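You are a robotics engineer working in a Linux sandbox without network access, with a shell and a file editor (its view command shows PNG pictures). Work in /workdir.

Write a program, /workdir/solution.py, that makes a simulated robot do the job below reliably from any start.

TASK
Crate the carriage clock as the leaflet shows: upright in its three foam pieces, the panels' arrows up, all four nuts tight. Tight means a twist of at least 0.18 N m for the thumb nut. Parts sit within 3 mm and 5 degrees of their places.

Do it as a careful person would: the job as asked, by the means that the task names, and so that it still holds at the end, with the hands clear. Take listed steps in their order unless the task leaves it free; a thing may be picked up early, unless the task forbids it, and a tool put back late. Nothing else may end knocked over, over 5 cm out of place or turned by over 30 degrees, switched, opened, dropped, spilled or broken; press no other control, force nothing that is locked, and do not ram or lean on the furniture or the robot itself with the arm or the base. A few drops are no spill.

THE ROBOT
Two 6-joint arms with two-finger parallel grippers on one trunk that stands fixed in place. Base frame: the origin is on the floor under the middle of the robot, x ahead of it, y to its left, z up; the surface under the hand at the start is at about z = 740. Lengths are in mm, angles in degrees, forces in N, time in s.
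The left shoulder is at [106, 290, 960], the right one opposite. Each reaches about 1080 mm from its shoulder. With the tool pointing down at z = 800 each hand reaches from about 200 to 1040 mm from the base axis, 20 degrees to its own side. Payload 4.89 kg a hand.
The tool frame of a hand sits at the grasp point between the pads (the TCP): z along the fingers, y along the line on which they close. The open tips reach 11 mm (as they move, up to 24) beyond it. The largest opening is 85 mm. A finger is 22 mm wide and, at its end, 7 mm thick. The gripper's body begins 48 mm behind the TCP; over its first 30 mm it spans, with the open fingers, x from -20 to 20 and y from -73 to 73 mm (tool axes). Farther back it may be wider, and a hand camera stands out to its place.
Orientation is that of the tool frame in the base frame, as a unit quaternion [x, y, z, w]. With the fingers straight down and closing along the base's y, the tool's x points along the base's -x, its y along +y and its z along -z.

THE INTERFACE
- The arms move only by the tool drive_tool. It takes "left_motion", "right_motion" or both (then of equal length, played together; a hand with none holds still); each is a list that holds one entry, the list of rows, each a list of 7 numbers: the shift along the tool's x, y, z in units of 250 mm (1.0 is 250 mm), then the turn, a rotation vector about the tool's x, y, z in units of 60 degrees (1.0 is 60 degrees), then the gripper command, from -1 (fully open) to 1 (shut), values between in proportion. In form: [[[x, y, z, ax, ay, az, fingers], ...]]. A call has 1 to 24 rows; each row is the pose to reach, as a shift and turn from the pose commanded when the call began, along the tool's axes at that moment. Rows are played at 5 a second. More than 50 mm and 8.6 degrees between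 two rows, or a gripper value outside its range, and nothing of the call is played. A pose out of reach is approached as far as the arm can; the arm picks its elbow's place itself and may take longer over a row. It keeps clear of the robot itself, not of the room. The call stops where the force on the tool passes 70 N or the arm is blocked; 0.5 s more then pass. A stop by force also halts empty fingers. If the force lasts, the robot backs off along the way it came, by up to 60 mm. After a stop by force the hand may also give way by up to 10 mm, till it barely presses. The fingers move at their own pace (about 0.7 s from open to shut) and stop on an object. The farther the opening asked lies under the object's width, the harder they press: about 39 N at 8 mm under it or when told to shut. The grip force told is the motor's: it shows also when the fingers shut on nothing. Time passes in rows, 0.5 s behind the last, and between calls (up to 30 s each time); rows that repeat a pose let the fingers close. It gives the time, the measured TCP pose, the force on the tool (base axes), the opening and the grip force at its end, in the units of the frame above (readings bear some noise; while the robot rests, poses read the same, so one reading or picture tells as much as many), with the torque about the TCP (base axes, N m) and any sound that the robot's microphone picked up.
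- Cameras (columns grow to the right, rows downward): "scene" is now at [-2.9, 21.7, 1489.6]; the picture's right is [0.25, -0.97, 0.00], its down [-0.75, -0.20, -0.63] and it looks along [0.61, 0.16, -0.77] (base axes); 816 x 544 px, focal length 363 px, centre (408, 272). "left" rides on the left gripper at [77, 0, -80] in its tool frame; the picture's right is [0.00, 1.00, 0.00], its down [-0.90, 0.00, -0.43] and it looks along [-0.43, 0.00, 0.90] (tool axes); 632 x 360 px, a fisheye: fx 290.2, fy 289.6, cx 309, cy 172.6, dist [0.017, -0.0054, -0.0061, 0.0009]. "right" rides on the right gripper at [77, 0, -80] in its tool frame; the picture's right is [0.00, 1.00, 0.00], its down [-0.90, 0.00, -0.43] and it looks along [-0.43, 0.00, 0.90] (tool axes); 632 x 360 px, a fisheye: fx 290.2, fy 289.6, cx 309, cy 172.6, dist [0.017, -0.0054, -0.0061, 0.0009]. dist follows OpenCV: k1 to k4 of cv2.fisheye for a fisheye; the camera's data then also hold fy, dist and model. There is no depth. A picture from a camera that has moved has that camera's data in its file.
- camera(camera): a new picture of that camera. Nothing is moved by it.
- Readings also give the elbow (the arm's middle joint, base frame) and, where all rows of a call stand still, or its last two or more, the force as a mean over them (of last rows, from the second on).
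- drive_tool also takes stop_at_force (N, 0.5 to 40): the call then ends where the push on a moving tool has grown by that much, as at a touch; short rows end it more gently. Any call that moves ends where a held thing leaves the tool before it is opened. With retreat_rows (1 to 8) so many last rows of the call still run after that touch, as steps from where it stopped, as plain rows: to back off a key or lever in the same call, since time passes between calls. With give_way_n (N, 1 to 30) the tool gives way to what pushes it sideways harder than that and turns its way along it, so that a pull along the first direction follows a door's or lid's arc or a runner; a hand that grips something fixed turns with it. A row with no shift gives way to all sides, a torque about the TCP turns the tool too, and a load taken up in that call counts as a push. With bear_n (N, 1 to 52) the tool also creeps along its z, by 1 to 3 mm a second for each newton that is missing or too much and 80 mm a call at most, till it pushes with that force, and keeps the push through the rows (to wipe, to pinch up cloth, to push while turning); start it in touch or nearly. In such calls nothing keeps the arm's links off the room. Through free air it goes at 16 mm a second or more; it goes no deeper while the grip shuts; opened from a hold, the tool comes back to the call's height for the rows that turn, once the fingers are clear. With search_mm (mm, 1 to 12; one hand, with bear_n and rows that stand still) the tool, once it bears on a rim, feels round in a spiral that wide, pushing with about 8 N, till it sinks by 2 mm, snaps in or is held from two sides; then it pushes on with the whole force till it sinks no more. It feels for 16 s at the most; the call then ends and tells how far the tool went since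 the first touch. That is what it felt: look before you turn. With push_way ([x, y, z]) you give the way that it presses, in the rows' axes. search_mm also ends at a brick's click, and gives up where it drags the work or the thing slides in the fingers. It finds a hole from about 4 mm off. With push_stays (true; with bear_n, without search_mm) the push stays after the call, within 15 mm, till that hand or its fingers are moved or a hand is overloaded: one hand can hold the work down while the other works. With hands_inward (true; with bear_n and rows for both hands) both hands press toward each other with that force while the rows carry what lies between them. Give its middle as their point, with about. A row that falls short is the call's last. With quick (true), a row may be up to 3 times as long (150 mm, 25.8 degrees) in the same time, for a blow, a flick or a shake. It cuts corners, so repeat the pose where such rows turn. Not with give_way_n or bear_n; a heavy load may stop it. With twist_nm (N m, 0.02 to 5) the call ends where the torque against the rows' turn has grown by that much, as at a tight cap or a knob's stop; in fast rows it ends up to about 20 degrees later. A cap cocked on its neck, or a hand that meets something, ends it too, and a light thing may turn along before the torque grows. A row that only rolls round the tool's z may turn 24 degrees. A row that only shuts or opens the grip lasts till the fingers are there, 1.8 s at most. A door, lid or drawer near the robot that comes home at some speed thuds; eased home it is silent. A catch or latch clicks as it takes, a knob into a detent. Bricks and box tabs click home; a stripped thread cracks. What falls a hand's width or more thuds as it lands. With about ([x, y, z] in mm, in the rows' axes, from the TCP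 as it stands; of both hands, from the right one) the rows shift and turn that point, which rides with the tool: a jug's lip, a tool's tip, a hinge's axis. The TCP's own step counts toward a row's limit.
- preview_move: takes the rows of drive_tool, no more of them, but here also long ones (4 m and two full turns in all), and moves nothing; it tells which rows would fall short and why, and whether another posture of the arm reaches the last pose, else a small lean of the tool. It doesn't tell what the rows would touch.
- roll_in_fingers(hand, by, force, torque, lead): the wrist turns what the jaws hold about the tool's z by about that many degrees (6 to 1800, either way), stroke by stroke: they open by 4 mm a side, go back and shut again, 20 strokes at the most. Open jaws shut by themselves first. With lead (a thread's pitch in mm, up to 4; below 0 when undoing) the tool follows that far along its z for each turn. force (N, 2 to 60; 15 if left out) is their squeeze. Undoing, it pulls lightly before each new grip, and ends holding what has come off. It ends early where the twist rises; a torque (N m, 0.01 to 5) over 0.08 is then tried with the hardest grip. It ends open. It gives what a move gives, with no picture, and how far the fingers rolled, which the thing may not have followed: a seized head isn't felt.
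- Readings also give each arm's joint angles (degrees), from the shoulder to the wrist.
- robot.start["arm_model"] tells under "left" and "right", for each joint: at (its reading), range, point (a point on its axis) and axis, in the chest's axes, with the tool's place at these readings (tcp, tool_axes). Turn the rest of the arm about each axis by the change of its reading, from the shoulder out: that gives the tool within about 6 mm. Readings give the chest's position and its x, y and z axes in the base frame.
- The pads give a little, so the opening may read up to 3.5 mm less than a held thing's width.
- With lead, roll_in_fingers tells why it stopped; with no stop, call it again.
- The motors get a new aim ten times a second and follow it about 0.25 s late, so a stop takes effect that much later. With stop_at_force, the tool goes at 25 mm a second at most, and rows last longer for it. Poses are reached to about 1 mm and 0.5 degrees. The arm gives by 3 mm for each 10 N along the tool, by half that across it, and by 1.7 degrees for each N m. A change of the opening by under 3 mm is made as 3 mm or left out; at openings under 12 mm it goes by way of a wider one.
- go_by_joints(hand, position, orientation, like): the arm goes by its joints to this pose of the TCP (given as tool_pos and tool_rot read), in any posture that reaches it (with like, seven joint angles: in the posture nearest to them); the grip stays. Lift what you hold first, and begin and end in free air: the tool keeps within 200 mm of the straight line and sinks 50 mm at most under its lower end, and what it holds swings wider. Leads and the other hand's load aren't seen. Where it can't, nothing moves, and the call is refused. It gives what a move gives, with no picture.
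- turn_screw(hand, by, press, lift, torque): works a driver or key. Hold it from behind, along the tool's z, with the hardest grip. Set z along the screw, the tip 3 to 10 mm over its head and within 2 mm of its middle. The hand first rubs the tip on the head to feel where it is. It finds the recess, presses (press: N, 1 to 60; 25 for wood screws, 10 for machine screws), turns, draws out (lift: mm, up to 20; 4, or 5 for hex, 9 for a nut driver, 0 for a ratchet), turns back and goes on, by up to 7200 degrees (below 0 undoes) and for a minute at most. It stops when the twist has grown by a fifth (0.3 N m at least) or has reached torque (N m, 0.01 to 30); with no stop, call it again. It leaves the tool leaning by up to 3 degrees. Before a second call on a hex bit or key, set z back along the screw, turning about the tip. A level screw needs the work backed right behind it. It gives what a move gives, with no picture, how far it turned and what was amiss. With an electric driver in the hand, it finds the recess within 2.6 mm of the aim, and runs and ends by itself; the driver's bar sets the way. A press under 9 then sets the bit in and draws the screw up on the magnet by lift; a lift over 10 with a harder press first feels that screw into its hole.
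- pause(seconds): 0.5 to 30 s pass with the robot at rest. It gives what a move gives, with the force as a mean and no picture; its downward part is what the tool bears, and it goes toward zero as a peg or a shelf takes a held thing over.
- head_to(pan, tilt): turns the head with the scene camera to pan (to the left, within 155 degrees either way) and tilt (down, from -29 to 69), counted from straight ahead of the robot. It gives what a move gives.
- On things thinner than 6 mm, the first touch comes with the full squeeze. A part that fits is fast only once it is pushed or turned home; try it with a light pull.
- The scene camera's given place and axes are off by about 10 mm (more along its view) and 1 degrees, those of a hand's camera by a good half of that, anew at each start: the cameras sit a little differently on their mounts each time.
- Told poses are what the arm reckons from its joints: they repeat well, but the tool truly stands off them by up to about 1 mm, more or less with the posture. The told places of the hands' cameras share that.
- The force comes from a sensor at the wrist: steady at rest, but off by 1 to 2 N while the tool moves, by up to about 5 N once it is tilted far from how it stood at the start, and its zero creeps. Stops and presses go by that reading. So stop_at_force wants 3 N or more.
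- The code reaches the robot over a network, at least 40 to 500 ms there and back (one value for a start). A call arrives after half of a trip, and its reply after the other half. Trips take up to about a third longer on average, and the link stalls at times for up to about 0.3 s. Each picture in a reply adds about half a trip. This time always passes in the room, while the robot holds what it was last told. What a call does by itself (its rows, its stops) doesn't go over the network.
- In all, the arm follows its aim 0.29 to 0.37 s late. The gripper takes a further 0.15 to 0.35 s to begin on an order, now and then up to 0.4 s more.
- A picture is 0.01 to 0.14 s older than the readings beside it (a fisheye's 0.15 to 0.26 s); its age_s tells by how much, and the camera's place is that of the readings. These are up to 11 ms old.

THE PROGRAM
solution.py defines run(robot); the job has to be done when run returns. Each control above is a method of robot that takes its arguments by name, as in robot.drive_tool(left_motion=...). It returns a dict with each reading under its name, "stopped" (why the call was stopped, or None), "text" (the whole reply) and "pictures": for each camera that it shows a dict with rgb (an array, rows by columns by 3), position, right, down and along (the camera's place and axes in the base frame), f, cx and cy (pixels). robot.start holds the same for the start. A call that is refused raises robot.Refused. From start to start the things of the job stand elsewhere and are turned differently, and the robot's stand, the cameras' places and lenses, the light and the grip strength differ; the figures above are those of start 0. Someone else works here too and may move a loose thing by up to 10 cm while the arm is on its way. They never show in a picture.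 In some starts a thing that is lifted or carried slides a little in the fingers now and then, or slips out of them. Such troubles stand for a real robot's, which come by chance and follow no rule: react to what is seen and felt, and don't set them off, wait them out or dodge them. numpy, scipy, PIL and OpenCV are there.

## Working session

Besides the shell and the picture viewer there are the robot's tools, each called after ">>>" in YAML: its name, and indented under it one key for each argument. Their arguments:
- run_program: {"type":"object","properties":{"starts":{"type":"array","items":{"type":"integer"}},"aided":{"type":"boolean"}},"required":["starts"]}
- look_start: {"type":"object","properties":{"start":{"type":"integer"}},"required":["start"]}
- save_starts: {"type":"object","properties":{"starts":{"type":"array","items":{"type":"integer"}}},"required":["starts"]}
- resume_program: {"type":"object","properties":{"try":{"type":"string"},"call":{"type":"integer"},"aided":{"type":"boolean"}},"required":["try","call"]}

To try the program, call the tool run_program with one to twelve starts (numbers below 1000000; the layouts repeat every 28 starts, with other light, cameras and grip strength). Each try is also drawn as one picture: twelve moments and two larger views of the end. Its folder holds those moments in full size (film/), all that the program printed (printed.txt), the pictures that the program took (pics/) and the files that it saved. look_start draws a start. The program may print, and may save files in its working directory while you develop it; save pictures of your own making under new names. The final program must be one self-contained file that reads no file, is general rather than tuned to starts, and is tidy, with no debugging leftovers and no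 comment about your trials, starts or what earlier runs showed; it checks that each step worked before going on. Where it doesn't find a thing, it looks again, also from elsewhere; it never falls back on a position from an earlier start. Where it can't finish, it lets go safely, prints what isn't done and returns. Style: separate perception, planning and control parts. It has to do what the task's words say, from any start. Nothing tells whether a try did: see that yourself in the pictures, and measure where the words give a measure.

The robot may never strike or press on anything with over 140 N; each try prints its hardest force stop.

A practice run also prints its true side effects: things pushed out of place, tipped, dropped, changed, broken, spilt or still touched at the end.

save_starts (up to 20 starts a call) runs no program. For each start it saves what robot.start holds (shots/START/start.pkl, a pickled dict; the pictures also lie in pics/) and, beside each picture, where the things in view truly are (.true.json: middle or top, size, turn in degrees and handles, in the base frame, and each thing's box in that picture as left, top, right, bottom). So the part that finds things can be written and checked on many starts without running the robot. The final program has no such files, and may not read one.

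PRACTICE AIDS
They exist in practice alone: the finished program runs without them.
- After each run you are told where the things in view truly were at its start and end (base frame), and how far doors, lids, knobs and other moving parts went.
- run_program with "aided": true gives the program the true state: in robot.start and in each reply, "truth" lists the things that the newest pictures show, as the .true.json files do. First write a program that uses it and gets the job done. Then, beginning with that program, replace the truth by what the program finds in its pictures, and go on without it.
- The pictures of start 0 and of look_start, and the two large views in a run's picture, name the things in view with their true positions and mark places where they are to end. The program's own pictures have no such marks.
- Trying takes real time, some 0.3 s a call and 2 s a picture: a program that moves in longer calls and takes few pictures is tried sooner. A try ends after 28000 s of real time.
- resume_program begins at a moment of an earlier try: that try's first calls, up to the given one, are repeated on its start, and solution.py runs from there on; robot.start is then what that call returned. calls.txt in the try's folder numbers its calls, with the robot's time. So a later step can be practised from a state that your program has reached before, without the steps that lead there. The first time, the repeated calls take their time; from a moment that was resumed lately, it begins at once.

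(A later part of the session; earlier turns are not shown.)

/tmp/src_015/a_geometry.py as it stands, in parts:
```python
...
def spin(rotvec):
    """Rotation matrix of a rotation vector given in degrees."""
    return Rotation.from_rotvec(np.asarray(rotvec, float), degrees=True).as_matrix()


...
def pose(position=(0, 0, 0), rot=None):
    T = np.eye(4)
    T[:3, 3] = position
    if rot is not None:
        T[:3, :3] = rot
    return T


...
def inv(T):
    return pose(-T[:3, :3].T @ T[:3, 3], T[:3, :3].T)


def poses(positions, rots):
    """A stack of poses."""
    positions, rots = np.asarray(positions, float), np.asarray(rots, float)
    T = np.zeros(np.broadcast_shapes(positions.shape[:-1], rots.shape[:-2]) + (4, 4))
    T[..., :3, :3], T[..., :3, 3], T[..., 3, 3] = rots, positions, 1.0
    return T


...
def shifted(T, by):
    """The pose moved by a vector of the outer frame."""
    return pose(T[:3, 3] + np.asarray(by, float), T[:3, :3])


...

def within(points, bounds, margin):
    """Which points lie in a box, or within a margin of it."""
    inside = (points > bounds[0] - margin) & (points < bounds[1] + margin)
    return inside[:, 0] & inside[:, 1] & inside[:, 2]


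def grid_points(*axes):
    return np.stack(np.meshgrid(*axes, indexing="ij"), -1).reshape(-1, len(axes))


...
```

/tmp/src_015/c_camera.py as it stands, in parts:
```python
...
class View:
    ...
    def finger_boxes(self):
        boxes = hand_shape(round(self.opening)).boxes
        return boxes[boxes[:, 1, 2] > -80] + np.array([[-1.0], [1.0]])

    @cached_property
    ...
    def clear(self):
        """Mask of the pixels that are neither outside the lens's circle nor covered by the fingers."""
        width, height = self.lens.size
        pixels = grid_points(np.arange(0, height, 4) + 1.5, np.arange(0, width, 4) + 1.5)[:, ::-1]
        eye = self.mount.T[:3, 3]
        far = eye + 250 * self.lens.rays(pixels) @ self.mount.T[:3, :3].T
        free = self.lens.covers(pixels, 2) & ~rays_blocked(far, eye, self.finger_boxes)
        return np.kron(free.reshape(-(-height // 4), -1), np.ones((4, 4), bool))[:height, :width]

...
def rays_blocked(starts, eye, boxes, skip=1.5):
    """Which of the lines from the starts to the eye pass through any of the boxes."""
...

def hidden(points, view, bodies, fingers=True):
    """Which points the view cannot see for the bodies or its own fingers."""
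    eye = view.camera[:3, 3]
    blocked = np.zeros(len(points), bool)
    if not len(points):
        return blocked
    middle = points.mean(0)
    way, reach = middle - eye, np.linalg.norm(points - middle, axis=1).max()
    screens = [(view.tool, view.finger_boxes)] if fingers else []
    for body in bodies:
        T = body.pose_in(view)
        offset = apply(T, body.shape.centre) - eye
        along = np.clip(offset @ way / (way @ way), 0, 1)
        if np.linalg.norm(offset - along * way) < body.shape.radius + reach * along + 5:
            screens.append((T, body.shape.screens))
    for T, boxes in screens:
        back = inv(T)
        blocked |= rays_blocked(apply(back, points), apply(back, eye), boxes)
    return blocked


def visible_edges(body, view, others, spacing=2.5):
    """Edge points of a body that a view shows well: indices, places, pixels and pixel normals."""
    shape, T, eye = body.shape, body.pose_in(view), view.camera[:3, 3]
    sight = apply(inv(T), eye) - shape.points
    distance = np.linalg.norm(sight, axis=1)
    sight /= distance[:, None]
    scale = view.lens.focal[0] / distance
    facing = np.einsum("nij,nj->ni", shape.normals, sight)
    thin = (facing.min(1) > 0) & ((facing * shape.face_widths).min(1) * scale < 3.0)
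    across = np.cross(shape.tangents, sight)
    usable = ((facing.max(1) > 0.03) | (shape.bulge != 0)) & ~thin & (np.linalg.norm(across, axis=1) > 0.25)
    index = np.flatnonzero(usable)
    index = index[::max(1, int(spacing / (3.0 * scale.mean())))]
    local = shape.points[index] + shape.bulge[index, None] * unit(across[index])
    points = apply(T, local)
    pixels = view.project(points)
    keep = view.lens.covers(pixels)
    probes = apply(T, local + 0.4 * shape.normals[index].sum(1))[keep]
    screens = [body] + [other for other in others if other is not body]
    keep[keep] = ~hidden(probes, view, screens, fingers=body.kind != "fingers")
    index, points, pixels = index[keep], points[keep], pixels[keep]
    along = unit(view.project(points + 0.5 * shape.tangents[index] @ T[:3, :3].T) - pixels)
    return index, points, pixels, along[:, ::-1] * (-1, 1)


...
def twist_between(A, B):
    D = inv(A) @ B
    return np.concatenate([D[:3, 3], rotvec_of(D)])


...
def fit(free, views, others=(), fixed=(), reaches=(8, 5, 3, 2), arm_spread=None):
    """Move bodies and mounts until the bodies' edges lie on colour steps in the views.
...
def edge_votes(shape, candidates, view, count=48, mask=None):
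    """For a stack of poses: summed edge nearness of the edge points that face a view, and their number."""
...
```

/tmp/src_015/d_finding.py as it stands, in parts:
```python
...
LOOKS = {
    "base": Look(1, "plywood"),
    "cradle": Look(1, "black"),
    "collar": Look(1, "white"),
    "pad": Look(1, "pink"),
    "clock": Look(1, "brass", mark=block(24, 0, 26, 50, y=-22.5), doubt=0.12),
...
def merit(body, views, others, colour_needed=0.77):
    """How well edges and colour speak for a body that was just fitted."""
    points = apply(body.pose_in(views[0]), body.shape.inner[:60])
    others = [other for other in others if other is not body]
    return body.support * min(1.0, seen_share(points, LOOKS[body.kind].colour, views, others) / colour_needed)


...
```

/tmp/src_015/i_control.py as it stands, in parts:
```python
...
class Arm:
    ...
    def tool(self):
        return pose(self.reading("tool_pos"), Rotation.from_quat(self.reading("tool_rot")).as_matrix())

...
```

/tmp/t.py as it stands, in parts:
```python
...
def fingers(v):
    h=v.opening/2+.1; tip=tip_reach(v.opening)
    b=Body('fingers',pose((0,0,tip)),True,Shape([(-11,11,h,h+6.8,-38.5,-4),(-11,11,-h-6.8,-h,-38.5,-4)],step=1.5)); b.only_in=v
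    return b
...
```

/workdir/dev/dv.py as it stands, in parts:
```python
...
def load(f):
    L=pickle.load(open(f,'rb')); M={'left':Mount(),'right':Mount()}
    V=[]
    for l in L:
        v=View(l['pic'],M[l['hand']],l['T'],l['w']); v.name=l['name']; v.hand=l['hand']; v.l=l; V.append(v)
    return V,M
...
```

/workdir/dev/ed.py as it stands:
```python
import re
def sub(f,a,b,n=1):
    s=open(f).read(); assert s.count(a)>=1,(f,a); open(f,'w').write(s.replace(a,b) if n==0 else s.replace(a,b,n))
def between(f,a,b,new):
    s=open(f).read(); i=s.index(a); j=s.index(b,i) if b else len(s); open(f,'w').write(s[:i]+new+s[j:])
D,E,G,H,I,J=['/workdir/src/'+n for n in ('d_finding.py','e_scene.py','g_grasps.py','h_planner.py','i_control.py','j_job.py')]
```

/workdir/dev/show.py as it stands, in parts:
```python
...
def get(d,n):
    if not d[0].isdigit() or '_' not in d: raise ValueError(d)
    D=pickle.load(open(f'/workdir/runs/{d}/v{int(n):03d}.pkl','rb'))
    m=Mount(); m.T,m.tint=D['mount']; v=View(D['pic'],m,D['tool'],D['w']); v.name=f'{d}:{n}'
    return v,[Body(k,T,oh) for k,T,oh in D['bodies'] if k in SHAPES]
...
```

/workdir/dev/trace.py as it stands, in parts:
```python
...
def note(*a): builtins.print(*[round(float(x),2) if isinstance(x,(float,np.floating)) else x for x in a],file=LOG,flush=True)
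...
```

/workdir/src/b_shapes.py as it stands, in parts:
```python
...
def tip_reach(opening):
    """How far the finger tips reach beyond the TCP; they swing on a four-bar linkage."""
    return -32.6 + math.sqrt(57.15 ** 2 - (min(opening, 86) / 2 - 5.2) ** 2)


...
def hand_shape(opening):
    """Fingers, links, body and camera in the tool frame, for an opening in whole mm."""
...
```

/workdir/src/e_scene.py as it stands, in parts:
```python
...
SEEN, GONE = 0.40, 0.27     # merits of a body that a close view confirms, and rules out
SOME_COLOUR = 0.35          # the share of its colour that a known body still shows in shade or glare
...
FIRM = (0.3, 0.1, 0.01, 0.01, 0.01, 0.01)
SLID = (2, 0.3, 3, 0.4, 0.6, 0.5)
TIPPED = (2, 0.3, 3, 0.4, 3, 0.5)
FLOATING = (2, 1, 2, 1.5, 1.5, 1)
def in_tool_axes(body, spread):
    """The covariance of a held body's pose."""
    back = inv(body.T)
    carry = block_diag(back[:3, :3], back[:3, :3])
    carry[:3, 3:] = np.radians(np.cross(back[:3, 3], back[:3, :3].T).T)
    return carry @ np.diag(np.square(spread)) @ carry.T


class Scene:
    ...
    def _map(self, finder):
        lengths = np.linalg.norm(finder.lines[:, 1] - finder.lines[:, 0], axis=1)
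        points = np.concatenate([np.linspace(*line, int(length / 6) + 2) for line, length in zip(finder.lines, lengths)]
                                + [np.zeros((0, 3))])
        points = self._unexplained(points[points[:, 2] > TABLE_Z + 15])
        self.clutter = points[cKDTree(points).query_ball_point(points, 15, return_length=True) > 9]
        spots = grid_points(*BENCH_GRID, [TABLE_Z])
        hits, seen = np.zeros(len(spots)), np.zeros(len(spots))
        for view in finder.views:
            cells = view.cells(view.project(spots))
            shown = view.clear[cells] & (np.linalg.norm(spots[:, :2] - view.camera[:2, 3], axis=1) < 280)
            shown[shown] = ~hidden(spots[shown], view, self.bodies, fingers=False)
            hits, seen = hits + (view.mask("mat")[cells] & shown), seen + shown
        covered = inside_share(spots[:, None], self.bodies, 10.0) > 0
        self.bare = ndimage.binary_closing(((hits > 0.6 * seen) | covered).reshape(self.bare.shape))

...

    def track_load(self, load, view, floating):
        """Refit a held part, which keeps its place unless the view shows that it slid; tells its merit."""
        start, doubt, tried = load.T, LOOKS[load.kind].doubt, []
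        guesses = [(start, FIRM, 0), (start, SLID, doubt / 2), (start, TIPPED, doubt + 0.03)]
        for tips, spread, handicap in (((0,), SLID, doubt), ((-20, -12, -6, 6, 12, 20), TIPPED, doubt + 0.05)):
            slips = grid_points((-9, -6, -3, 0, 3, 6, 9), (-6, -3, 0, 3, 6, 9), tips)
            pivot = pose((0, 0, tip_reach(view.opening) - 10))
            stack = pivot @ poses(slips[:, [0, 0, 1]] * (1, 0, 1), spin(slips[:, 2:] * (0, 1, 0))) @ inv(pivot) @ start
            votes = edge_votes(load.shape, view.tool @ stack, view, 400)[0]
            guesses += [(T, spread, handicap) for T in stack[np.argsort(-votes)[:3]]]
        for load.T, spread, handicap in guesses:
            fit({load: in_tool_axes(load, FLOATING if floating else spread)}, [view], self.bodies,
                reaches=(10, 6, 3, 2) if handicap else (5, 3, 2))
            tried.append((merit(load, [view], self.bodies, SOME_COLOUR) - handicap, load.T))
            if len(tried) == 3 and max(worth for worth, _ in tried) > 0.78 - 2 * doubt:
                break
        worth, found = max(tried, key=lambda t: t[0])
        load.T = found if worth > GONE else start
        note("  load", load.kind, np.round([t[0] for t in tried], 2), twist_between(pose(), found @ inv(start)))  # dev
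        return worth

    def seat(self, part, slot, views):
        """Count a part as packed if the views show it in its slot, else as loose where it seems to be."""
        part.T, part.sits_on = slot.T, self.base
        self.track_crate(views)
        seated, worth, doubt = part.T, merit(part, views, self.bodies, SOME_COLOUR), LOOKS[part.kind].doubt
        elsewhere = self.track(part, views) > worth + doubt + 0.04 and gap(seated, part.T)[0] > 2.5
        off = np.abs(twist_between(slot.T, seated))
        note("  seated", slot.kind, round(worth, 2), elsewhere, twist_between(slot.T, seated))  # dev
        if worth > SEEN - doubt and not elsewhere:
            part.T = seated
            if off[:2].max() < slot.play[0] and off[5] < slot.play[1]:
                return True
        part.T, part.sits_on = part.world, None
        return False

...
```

View /tmp/b.png

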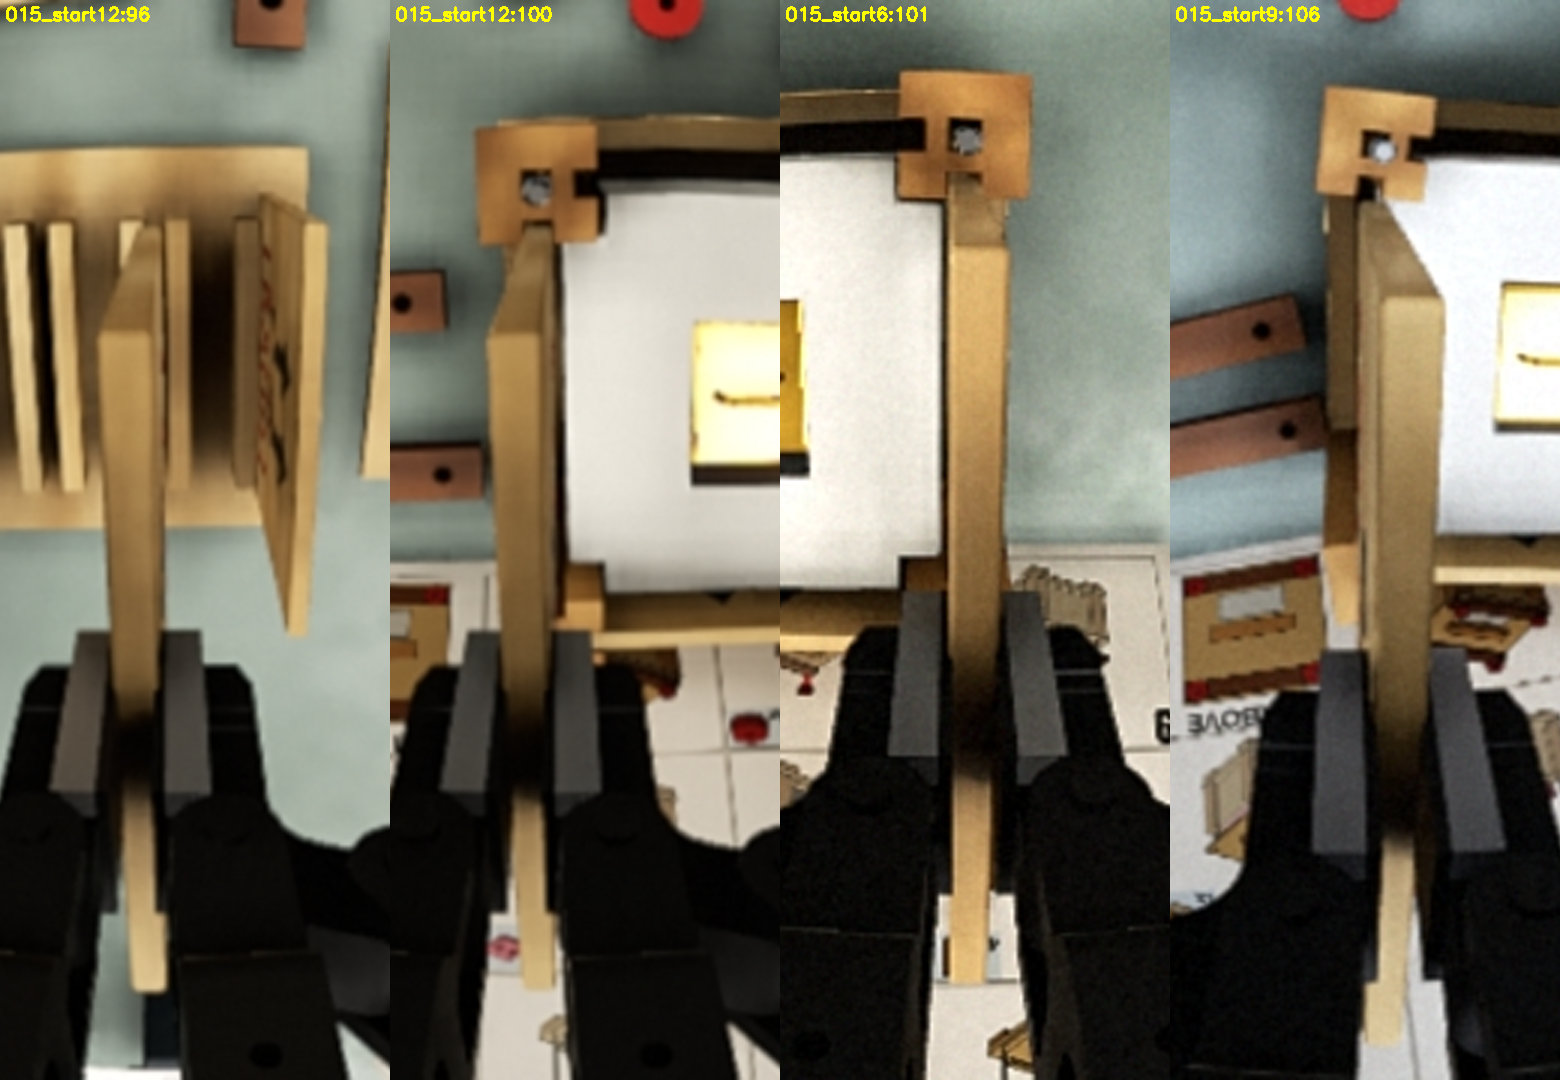

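View /tmp/a.png

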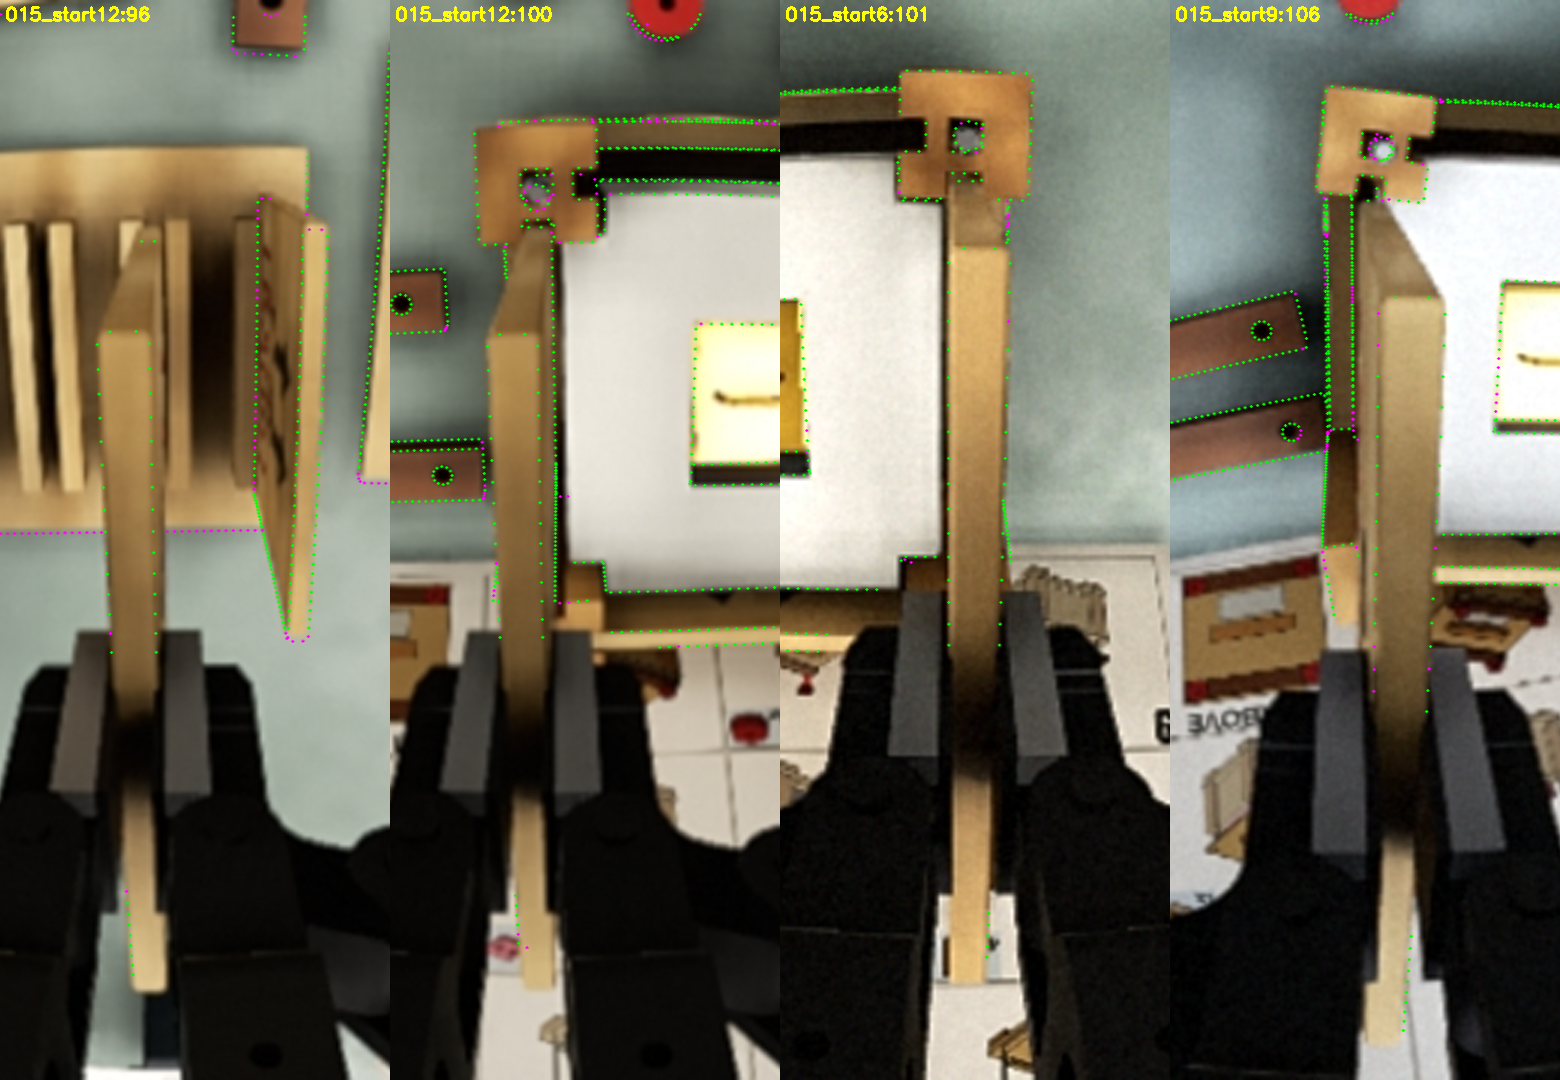

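```bash
cd /workdir && dev/py - <<'E'
from ed import *
C='/workdir/src/c_camera.py'
sub(C,"""        boxes = hand_shape(round(self.opening)).boxes
        return boxes[boxes[:, 1, 2] > -80] + np.array([[-1.0], [1.0]])
""","""        boxes = hand_shape(round(self.opening)).boxes
        return boxes[boxes[:, 1, 2] > -80]
""")
sub(C,"~rays_blocked(far, eye, self.finger_boxes)","~rays_blocked(far, eye, grown(self.finger_boxes, 1.0))")
sub(C,'''def hidden(points, view, bodies, fingers=True):
    """Which points the view cannot see for the bodies or its own fingers."""''','''def hidden(points, view, bodies, fingers=None):
    """Which points the view cannot see for the bodies and, if a margin is given for them, its own fingers."""''')
sub(C,"screens = [(view.tool, view.finger_boxes)] if fingers else []","screens = [] if fingers is None else [(view.tool, grown(view.finger_boxes, fingers))]")
sub(C,"""    keep[keep] = ~hidden(probes, view, screens, fingers=body.kind != "fingers")
""","""    keep[keep] = ~hidden(probes, view, screens, {"fingers": None, "panel": 1.0 - 1.3 * body.on_hand}.get(body.kind, 1.0))
""")
sub('/workdir/src/a_geometry.py',"def within(points",'''def grown(boxes, margin):
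    return boxes + np.array([[-margin], [margin]])


def within(points''')
for f in (D,E): sub(f,", fingers=False)",")",0)
between(E,"    def track_load(","    def seat(",'''    def track_load(self, load, view, floating):
        """Refit a held part, which keeps its place unless the view shows that it slid; tells its merit."""
        start, doubt, tried = load.T, LOOKS[load.kind].doubt, []
        slips = grid_points((0, -5, 5, -10, 10), (0, -5, 5, 10), (0, -6, 6, -12, 12, -20, 20))
        pivot = pose((0, 0, tip_reach(view.opening) - 10))
        stack = pivot @ poses(slips[:, [0, 0, 1]] * (1, 0, 1), spin(slips[:, 2:] * (0, 1, 0))) @ inv(pivot) @ start
        votes = edge_votes(load.shape, view.tool @ stack, view, 400)[0]
        guesses = [(start, FIRM, 0), (start, SLID, doubt / 2), (shifted(start, -5 * view.tool[2, :3]), SLID, doubt),
                   (start, TIPPED, doubt + 0.04)] + [(T, TIPPED, doubt + 0.06) for T in stack[np.argsort(-votes)[:4]]]
        for load.T, spread, handicap in guesses:
            fit({load: in_tool_axes(load, FLOATING if floating else spread)}, [view], self.bodies,
                reaches=(10, 6, 3, 2) if handicap else (5, 3, 2))
            tried.append((merit(load, [view], self.bodies, SOME_COLOUR) - handicap, load.T))
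            if len(tried) == 4 and max(worth for worth, _ in tried) > 0.75 - 2 * doubt:
                break
        worth, found = max(tried, key=lambda t: t[0])
        load.T = found if worth > GONE else start
        note("  load", load.kind, np.round([t[0] for t in tried], 2), twist_between(pose(), found @ inv(start)))  # dev
        return worth

''')
E
grep -n "hidden(" src/*.py; dev/py dev/tload.py 015 panel 0 1 3 6 9 12 13 17 2>&1 | cut -c1-150 | head -120
```

```text
src/c_camera.py:163:def hidden(points, view, bodies, fingers=None):
src/c_camera.py:203:    keep[keep] = ~hidden(probes, view, screens, {"fingers": None, "panel": 1.0 - 1.3 * body.on_hand}.get(body.kind, 1.0))
src/d_finding.py:210:    return (view.clear[view.cells(view.project(points))] & ~hidden(points, view, others)).mean()
src/d_finding.py:218:        shown = view.clear[cells] & ~hidden(points, view, others)
src/e_scene.py:107:            shown[shown] = ~hidden(spots[shown], view, self.bodies)

0 v85 [0.64 0.73 0.72 0.68] new [-0.4 -0.  -1.5 -0.  -0.2  0.1] old [-0.4 -0.  -1.3 -0.  -0.2  0.1]
0 v86 [0.71 0.72 0.7  0.67] new [-0.5 -0.1 -1.4 -0.1 -0.2 -0.1] old [-0.5  0.  -1.3 -0.  -0.2  0.1]
0 v87 [0.69 0.68 0.67 0.62 0.6  0.61 0.47 0.5 ] new [-0.5 -0.1 -1.4 -0.1 -0.2 -0.1] old [-0.5  0.  -1.3 -0.  -0.2  0.1]
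0 v88 [0.75 0.74 0.72 0.68] new [-0.5 -0.1 -1.4 -0.1 -0.2 -0.1] old [-1.2 -0.3  0.9 -0.  -0.  -0. ]
0 v89 [0.71 0.71 0.67 0.65] new [-0.5 -0.2 -1.4 -0.1 -0.2 -0.1] old [-1.8 -0.3  1.9 -0.  -2.6 -0.1]

0 v109 [0.32 0.31 0.47 0.34 0.29 0.27 0.34 0.28] new [ 5.2  0.3 11.5 -0.1  0.4  0.6] old [ 4.8  0.3 11.5 -0.1 -4.9  0.3]
0 v110 [0.32 0.54 0.54 0.49 0.46 0.38 0.4  0.46] new [ 5.4 -0.2 10.1  0.2  1.5  1.6] old [12.7  0.8  7.8 -0.3 -2.1  0.7]
0 v111 [0.32 0.48 0.41 0.44 0.35 0.37 0.38 0.28] new [ 8.5  0.5  3.8 -0.1  2.3  2.4] old [18.4  1.1  7.3 -0.3 -1.6  1.7]

0 v128 [0.62 0.76 0.74 0.7 ] new [-0.1  0.  -0.7  0.   0.5  0.2] old [-0.1  0.  -0.6  0.   0.4  0.2]
0 v129 [0.78 0.73 0.71 0.68] new [-0.  -0.  -0.7  0.   0.5  0.2] old [-0.1  0.  -0.6  0.   0.4  0.1]
0 v130 [0.78 0.75 0.74 0.69] new [-0.1 -0.  -0.7  0.   0.5  0.2] old [-0.1 -0.  -0.6  0.   0.5  0.1]

0 v134 [0.53 0.66 0.65 0.61 0.59 0.59 0.46 0.45] new [ 0.6  0.1 -2.7 -0.   0.5  0.3] old [-1.2 -0.4  3.5  0.1 -0.1  0.1]
0 v135 [0.57 0.59 0.58 0.54 0.52 0.47 0.54 0.44] new [-0.2  0.2 -1.5 -0.  -0.2  0. ] old [-1.4 -0.3  3.5  0.1 -0.1  0.1]
0 v136 [0.66 0.65 0.66 0.61 0.59 0.55 0.6  0.6 ] new [-0.2  0.2 -1.5 -0.  -0.2  0. ] old [-1.5 -0.4  3.5  0.1 -0.1  0.1]

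0 v141 [0.52 0.63 0.74 0.57] new [ 1.  -0.8 -4.5  0.2  2.5 -0.4] old [-0.1 -0.6 -1.3  0.1  0.4 -0.3]
0 v142 [0.6  0.72 0.7  0.66] new [ 1.2 -0.8 -5.4  0.3  3.2 -0.4] old [ 1.1 -0.9 -7.8  0.1 -1.3 -0. ]
0 v143 [0.6  0.64 0.62 0.57 0.63 0.56 0.55 0.44] new [ 0.9 -0.6 -4.5  0.3  2.5 -0.5] old [ 1.1 -0.9 -7.8  0.1 -1.3 -0. ]

0 v160 [0.59 0.68 0.66 0.67 0.62 0.65 0.51 0.6 ] new [-0.3 -0.5 -1.2  0.1  0.1 -0.3] old [-0.3 -0.5 -2.1  0.1  1.5 -0.4]
0 v161 [0.62 0.59 0.53 0.55 0.53 0.54 0.55 0.51] new [-0.2 -0.5 -1.2  0.1  0.1 -0.3] old [-0.3 -0.5 -4.8  0.1  4.7 -0.4]
0 v162 [0.57 0.54 0.56 0.6  0.46 0.44 0.51 0.58] new [ 0.  -0.5 -6.   0.1  6.2 -0.5] old [ 0.  -0.5 -5.8  0.1  6.1 -0.5]

0 v171 [0.64 0.68 0.55 0.68 0.54 0.54 0.65 0.66] new [-0.5 -0.5 -4.   0.1  4.9 -0.4] old [-0.6 -0.3 -1.8  0.   4.9 -0.6]
0 v172 [0.57 0.69 0.68 0.64 0.62 0.47 0.46 0.45] new [-0.1 -0.6 -5.6  0.1  6.5 -0.4] old [-0.7 -0.3 -3.4  0.   6.9 -0.6]
0 v173 [0.53 0.67 0.66 0.62 0.6  0.6  0.59 0.37] new [-0.  -0.7 -7.1  0.1  7.7 -0.4] old [-0.  -0.5 -6.9  0.   7.6 -0.5]
0 v174 [0.58 0.67 0.66 0.62 0.6  0.59 0.6  0.48] new [ 0.  -0.8 -7.9  0.1  8.1 -0.3] old [ 0.  -0.8 -8.2  0.   8.1 -0.4]
0 v175 [0.65 0.67 0.65 0.61 0.59 0.59 0.52 0.6 ] new [ 0.  -0.8 -7.1  0.1  8.3 -0.3] old [ 0.  -0.8 -8.2  0.   8.1 -0.4]

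1 v93 [0.62 0.61 0.59 0.55 0.53 0.45 0.55 0.45] new [-0.3 -0.1 -0.   0.  -0.  -0. ] old [-0.9 -0.2  1.8 -0.   0.1 -0.2]
1 v94 [0.38 0.67 0.66 0.62 0.49 0.6  0.5  0.4 ] new [ 0.5  0.3  3.9 -0.1 -0.1  0.1] old [ 0.6  0.2  3.6 -0.1 -0.1  0.1]
1 v95 [0.56 0.69 0.72 0.64] new [ 0.4  0.3  5.4 -0.   1.3  0.3] old [ 0.5  0.3  5.1 -0.1  1.3  0.3]
1 v96 [0.64 0.76 0.74 0.7 ] new [0.8 0.3 4.5 0.  2.  0.3] old [ 0.8  0.3  4.6 -0.   2.   0.4]
1 v97 [0.62 0.74 0.73 0.69] new [ 1.4  0.5  2.7 -0.   3.   0.4] old [ 1.3  0.4  3.3 -0.1  3.1  0.5]

3 v83 [0.67 0.77 0.75 0.72] new [-0.8 -0.2 -0.3  0.   0.6  0.1] old [-1.  -0.2  1.4  0.1  0.6  0.2]
3 v84 [0.72 0.73 0.71 0.67] new [-0.8 -0.1 -0.2  0.   0.8  0.1] old [-1.  -0.1  1.3  0.   0.7  0.2]
3 v85 [0.69 0.7  0.69 0.65] new [-0.8 -0.  -0.3  0.   0.7  0.2] old [-1.  -0.1  1.3  0.   0.7  0.2]

3 v92 [0.73 0.66 0.63 0.6 ] new [-0.2 -0.1 -0.   0.  -0.   0. ] old [-0.2 -0.2  0.9  0.  -0.1  0.2]
3 v93 [0.71 0.63 0.61 0.58] new [ 0. -0. -0.  0. -0.  0.] old [-0.2 -0.1  0.9  0.  -0.1  0.2]
3 v94 [0.68 0.68 0.63 0.63 0.61 0.63 0.57 0.57] new [-0.1 -0.  -0.   0.  -0.   0. ] old [-0.2 -0.2  0.9  0.  -0.1  0.2]

3 v111 [0.53 0.57 0.56 0.52 0.5  0.36 0.5  0.48] new [-0.5 -0.2  1.7 -0.1 -0.2  0.2] old [-0.1  0.   0.   0.   0.   0. ]
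3 v112 [0.52 0.54 0.61 0.49 0.47 0.52 0.47 0.51] new [ 1.4  0.3 -1.8 -0.3  2.   0.6] old [-0.3  0.  -0.3 -0.3  1.   0.3]
3 v113 [0.57 0.61 0.61 0.55 0.53 0.4  0.56 0.43] new [-0.7 -0.2  1.8 -0.3  2.   0.6] old [-0.8 -0.1  0.8 -0.1 -0.1  0.4]
3 v114 [0.51 0.6  0.59 0.55 0.53 0.56 0.54 0.42] new [-1.9 -0.5  5.2 -0.2  1.7  0.5] old [-0.7 -0.1  0.8 -0.1 -0.1  0.4]
3 v115 [0.57 0.56 0.51 0.51 0.49 0.39 0.44 0.5 ] new [-1.8 -0.4  5.2 -0.2  1.7  0.5] old [-0.6 -0.1  0.8 -0.1 -0.1  0.4]

3 v124 [0.59 0.61 0.6  0.56 0.54 0.41 0.54 0.52] new [ 1.1 -0.1 -0.3  0.   0.   0.2] old [ 0.9 -0.1  0.9  0.  -1.2  0. ]
3 v125 [0.52 0.59 0.58 0.54 0.52 0.52 0.52 0.43] new [ 0.7 -0.1  1.2 -0.  -0.8 -0. ] old [ 0.5 -0.1  2.3  0.  -2.2 -0.1]
3 v126 [0.55 0.55 0.53 0.49 0.47 0.47 0.42 0.47] new [ 0.8 -0.1  1.2 -0.  -0.8 -0. ] old [ 0.6 -0.1  2.3  0.  -2.2 -0.1]

6 v93 [0.73 0.74 0.73 0.69] new [ 0.1 -0.1 -0.3  0.  -0.2 -0.1] old [-0.  -0.1 -0.   0.   0.   0. ]
6 v94 [0.7  0.71 0.71 0.65] new [-0.1 -0.3  0.1  0.3 -0.1  0.1] old [-0.1 -0.2  0.   0.  -0.   0. ]
6 v95 [0.66 0.7  0.68 0.64] new [ 0.1 -0.4 -0.7  0.4 -0.2  0.1] old [-0.1 -0.2  0.   0.  -0.  -0. ]

6 v99 [0.69 0.77 0.75 0.71] new [ 0.4 -0.1 -1.1  0.   0.4 -0.1] old [ 0.3 -0.1 -0.7  0.   0.5 -0.1]
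6 v100 [0.68 0.68 0.66 0.62 0.58 0.6  0.6  0.56] new [ 0.3 -0.1 -1.1  0.   0.4 -0.1] old [ 0.3 -0.1 -0.7  0.   0.5 -0.1]
6 v101 [0.7  0.67 0.68 0.61] new [ 0.2 -0.2 -1.1  0.   0.4 -0.1] old [ 0.2 -0.1 -0.7  0.   0.5 -0.1]

6 v105 [0.66 0.7  0.7  0.65] new [-0.4 -0.2 -1.1  0.   0.6 -0.1] old [-0.5 -0.2 -1.4  0.   0.6 -0.1]
6 v106 [0.67 0.66 0.65 0.61 0.59 0.59 0.53 0.59] new [-0.2 -0.1 -1.1  0.   0.6 -0.1] old [-0.3 -0.1 -1.4  0.   0.6 -0.1]
6 v107 [0.73 0.72 0.72 0.67] new [-0.2 -0.1 -1.1  0.   0.6 -0.1] old [-0.2 -0.1 -1.4  0.   0.6 -0.1]

6 v111 [0.63 0.72 0.7  0.67] new [-0.4 -0.2 -0.5  0.  -0.4 -0.1] old [-0.3 -0.1 -0.3  0.  -0.4 -0.2]
6 v112 [0.71 0.72 0.7  0.66] new [-0.  -0.2 -0.3  0.  -0.7 -0. ] old [-0.2 -0.1 -0.3  0.  -0.4 -0.2]
6 v113 [0.69 0.66 0.68 0.61 0.62 0.59 0.61 0.63] new [-0.  -0.2 -0.3  0.  -0.7 -0. ] old [-0.4 -0.1  2.9  0.  -0.6 -0. ]

9 v75 [0.53 0.63 0.61 0.58 0.56 0.56 0.59 0.55] new [-0.2 -0.1 -0.3  0.  -0.8  0.2] old [-0.6  0.2  2.1 -0.  -0.8  0.2]
9 v76 [0.59 0.69 0.68 0.64] new [-0.1 -0.3 -0.7  0.1 -0.3  0.5] old [-0.7  0.1  2.9  0.  -0.1  0.4]
9 v77 [0.7  0.69 0.68 0.64] new [-0.1 -0.3 -0.7  0.1 -0.3  0.5] old [-0.7  0.1  2.9  0.  -0.1  0.4]
9 v78 [0.61 0.66 0.62 0.6  0.58 0.54 0.56 0.56] new [-0.1 -0.3 -0.6  0.1 -0.7  0.5] old [-0.7  0.1  2.9  0.  -0.1  0.4]

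9 v82 [0.56 0.61 0.59 0.55 0.53 0.53 0.56 0.53] new [ 0.  -0.1 -0.9  0.   0.3  0.1] old [-0.5  0.3  2.4 -0.   0.4  0.1]
9 v83 [0.67 0.65 0.64 0.6  0.58 0.47 0.57 0.58] new [ 0.  -0.1 -0.9  0.   0.3  0.1] old [-0.5  0.2  1.2 -0.   0.5 -0.1]
9 v84 [0.6  0.6  0.58 0.54 0.52 0.53 0.53 0.52] new [-0.3 -0.1 -0.9  0.   0.3  0.1] old [-0.6  0.2  1.2 -0.   0.5 -0.1]

9 v99 [0.61 0.6  0.59 0.54 0.52 0.53 0.52 0.59] new [-0. -0. -0.  0. -0.  0.] old [-0.4  0.2  2.2 -0.   0.   0.1]
9 v100 [0.61 0.62 0.6  0.56 0.54 0.51 0.54 0.53] new [-0.3 -0.2 -0.2  0.   0.   0.2] old [-0.6  0.2  2.3 -0.   0.   0.1]
9 v101 [0.61 0.62 0.61 0.57 0.55 0.55 0.53 0.57] new [ 0.1 -0.4 -1.2  0.1  0.6  0.1] old [-0.6  0.1  3.3  0.   0.8  0.3]

9 v105 [0.55 0.59 0.58 0.54 0.52 0.52 0.55 0.52] new [ 0.2 -0.2 -1.4  0.   0.4 -0. ] old [-0.5  0.3  2.3 -0.   0.5  0.1]
9 v106 [0.52 0.56 0.54 0.51 0.49 0.41 0.48 0.43] new [-0.1 -0.2 -0.8  0.  -0.   0.1] old [-0.5  0.2  1.4 -0.   0.2 -0.2]
9 v107 [0.63 0.62 0.61 0.57 0.55 0.55 0.54 0.57] new [-0.1 -0.2 -0.8  0.  -0.   0.1] old [-0.5  0.2  1.4 -0.   0.2 -0.2]

9 v111 [0.3  0.47 0.44 0.42 0.47 0.48 0.4  0.39] new [ 6.  -0.7  1.6 -0.  -3.7  0.7] old [-1.7 -0.6  1.8  0.1  0.3  0.4]
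9 v112 [0.25 0.42 0.38 0.25 0.32 0.33 0.32 0.34] new [ 7.8 -1.2  5.2  0.1 -3.7  0.3] old [ 0.  -1.2  3.6  0.3  2.1  0.1]
9 v113 [0.41 0.5  0.48 0.44 0.34 0.31 0.3  0.29] new [ 8.1 -0.8  7.1  0.  -3.6  0.7] old [ 2.1 -0.9  3.6  0.2  2.1  0.4]
9 v114 [0.32 0.44 0.37 0.38 0.25 0.24 0.18 0.26] new [ 9.7 -0.6  4.5 -0.1 -3.7  0.4] old [ 3.  -0.5  2.8  0.1  3.2 -0. ]
9 v115 [0.39 0.4  0.44 0.35 0.41 0.41 0.31 0.26] new [10.  -0.5 12.  -0.1 -3.7  0.7] old [ 3.2 -0.3  2.7  0.   3.9  0.1]

12 v82 [0.57 0.63 0.61 0.57 0.55 0.51 0.55 0.55] new [ 0.4 -0.  -1.9  0.   0.5  0.2] old [-0.1 -0.1  0.   0.   0.   0. ]
12 v83 [0.57 0.71 0.7  0.66] new [ 0.1 -0.1 -1.   0.  -0.1 -0. ] old [-0.1 -0.2 -0.   0.  -0.  -0. ]
12 v84 [0.72 0.71 0.7  0.65] new [ 0.1 -0.2 -1.   0.  -0.1 -0. ] old [-0.1 -0.2 -0.   0.  -0.  -0. ]

12 v88 [0.55 0.56 0.55 0.51 0.49 0.5  0.5  0.48] new [ 0.1 -0.  -0.2 -0.  -0.4  0.1] old [ 0.1 -0.  -0.   0.   0.   0. ]
12 v89 [0.58 0.59 0.58 0.53 0.51 0.52 0.49 0.51] new [-0.1 -0.2 -0.   0.  -0.4 -0.1] old [-1.2 -0.5  5.1  0.2 -0.  -0. ]
12 v90 [0.68 0.68 0.64 0.62 0.6  0.58 0.5  0.37] new [-0.1 -0.2 -0.   0.  -0.4 -0.1] old [-1.2 -0.6  5.1  0.2 -0.  -0. ]
12 v91 [0.66 0.61 0.6  0.56 0.54 0.47 0.54 0.57] new [-0.1 -0.1 -0.   0.  -0.4 -0.1] old [-1.6 -0.7  6.7  0.2  0.   0. ]
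12 v92 [0.67 0.68 0.66 0.62 0.6  0.48 0.59 0.38] new [-0.2 -0.2  0.3  0.  -0.5 -0.2] old [-1.6 -0.7  6.7  0.2  0.   0. ]

12 v96 [0.6  0.6  0.58 0.55 0.53 0.53 0.49 0.53] new [-0.1 -0.  -0.   0.  -0.  -0. ] old [-1.2 -0.3  4.5  0.1 -1.3 -0.2]
12 v97 [0.48 0.48 0.47 0.42 0.4  0.4  0.42 0.49] new [ 0.6  0.1  0.6 -0.2  5.2  0.9] old [-2.3 -0.8  8.8  0.3 -1.  -0. ]
12 v98 [0.51 0.68 0.51 0.63 0.61 0.36 0.35 0.61] new [ 1.8  0.6 -6.5 -0.3  4.1  0.7] old [-2.3 -0.9 10.1  0.3  1.7  0.3]
12 v99 [0.58 0.6  0.59 0.55 0.38 0.38 0.53 0.53] new [ 1.5  0.6 -5.6 -0.3  3.8  0.6] old [-2.7 -1.  10.7  0.4  0.9  0.2]
12 v100 [0.58 0.66 0.65 0.6  0.38 0.38 0.52 0.58] new [ 2.7  0.8 -8.6 -0.2  5.8  0.7] old [-2.7 -1.  10.7  0.4  0.9  0.2]

12 v104 [0.56 0.59 0.63 0.54 0.52 0.57 0.48 0.47] new [-0.7 -0.1  0.3  0.  -0.9 -0.1] old [-0.2 -0.   0.   0.   0.   0. ]
12 v105 [0.59 0.65 0.64 0.58 0.57 0.56 0.57 0.52] new [-0.3 -0.1 -0.3  0.  -0.2  0.1] old [-0.3 -0.1 -0.   0.  -0.   0. ]
12 v106 [0.62 0.59 0.57 0.53 0.51 0.51 0.52 0.57] new [-0.3 -0.  -0.3  0.  -0.2  0.1] old [-0.4 -0.1 -0.   0.  -0.   0. ]

13 v89 [0.64 0.7  0.68 0.64] new [-0.6 -0.4 -0.2  0.1  0.  -0. ] old [-0.7 -0.3  0.1  0.1  0.  -0. ]
13 v90 [0.44 0.67 0.67 0.61 0.61 0.61 0.5  0.59] new [-0.4 -0.2  6.   0.  -0.   0. ] old [-0.4 -0.2  5.8  0.   0.  -0. ]
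13 v91 [0.7  0.68 0.67 0.63] new [-0.4 -0.2  6.   0.  -0.   0. ] old [-0.4 -0.1  5.8  0.   0.  -0. ]
13 v92 [0.72 0.7  0.68 0.64] new [-0.5 -0.2  6.   0.  -0.   0. ] old [-0.4 -0.1  5.8  0.   0.  -0. ]
```

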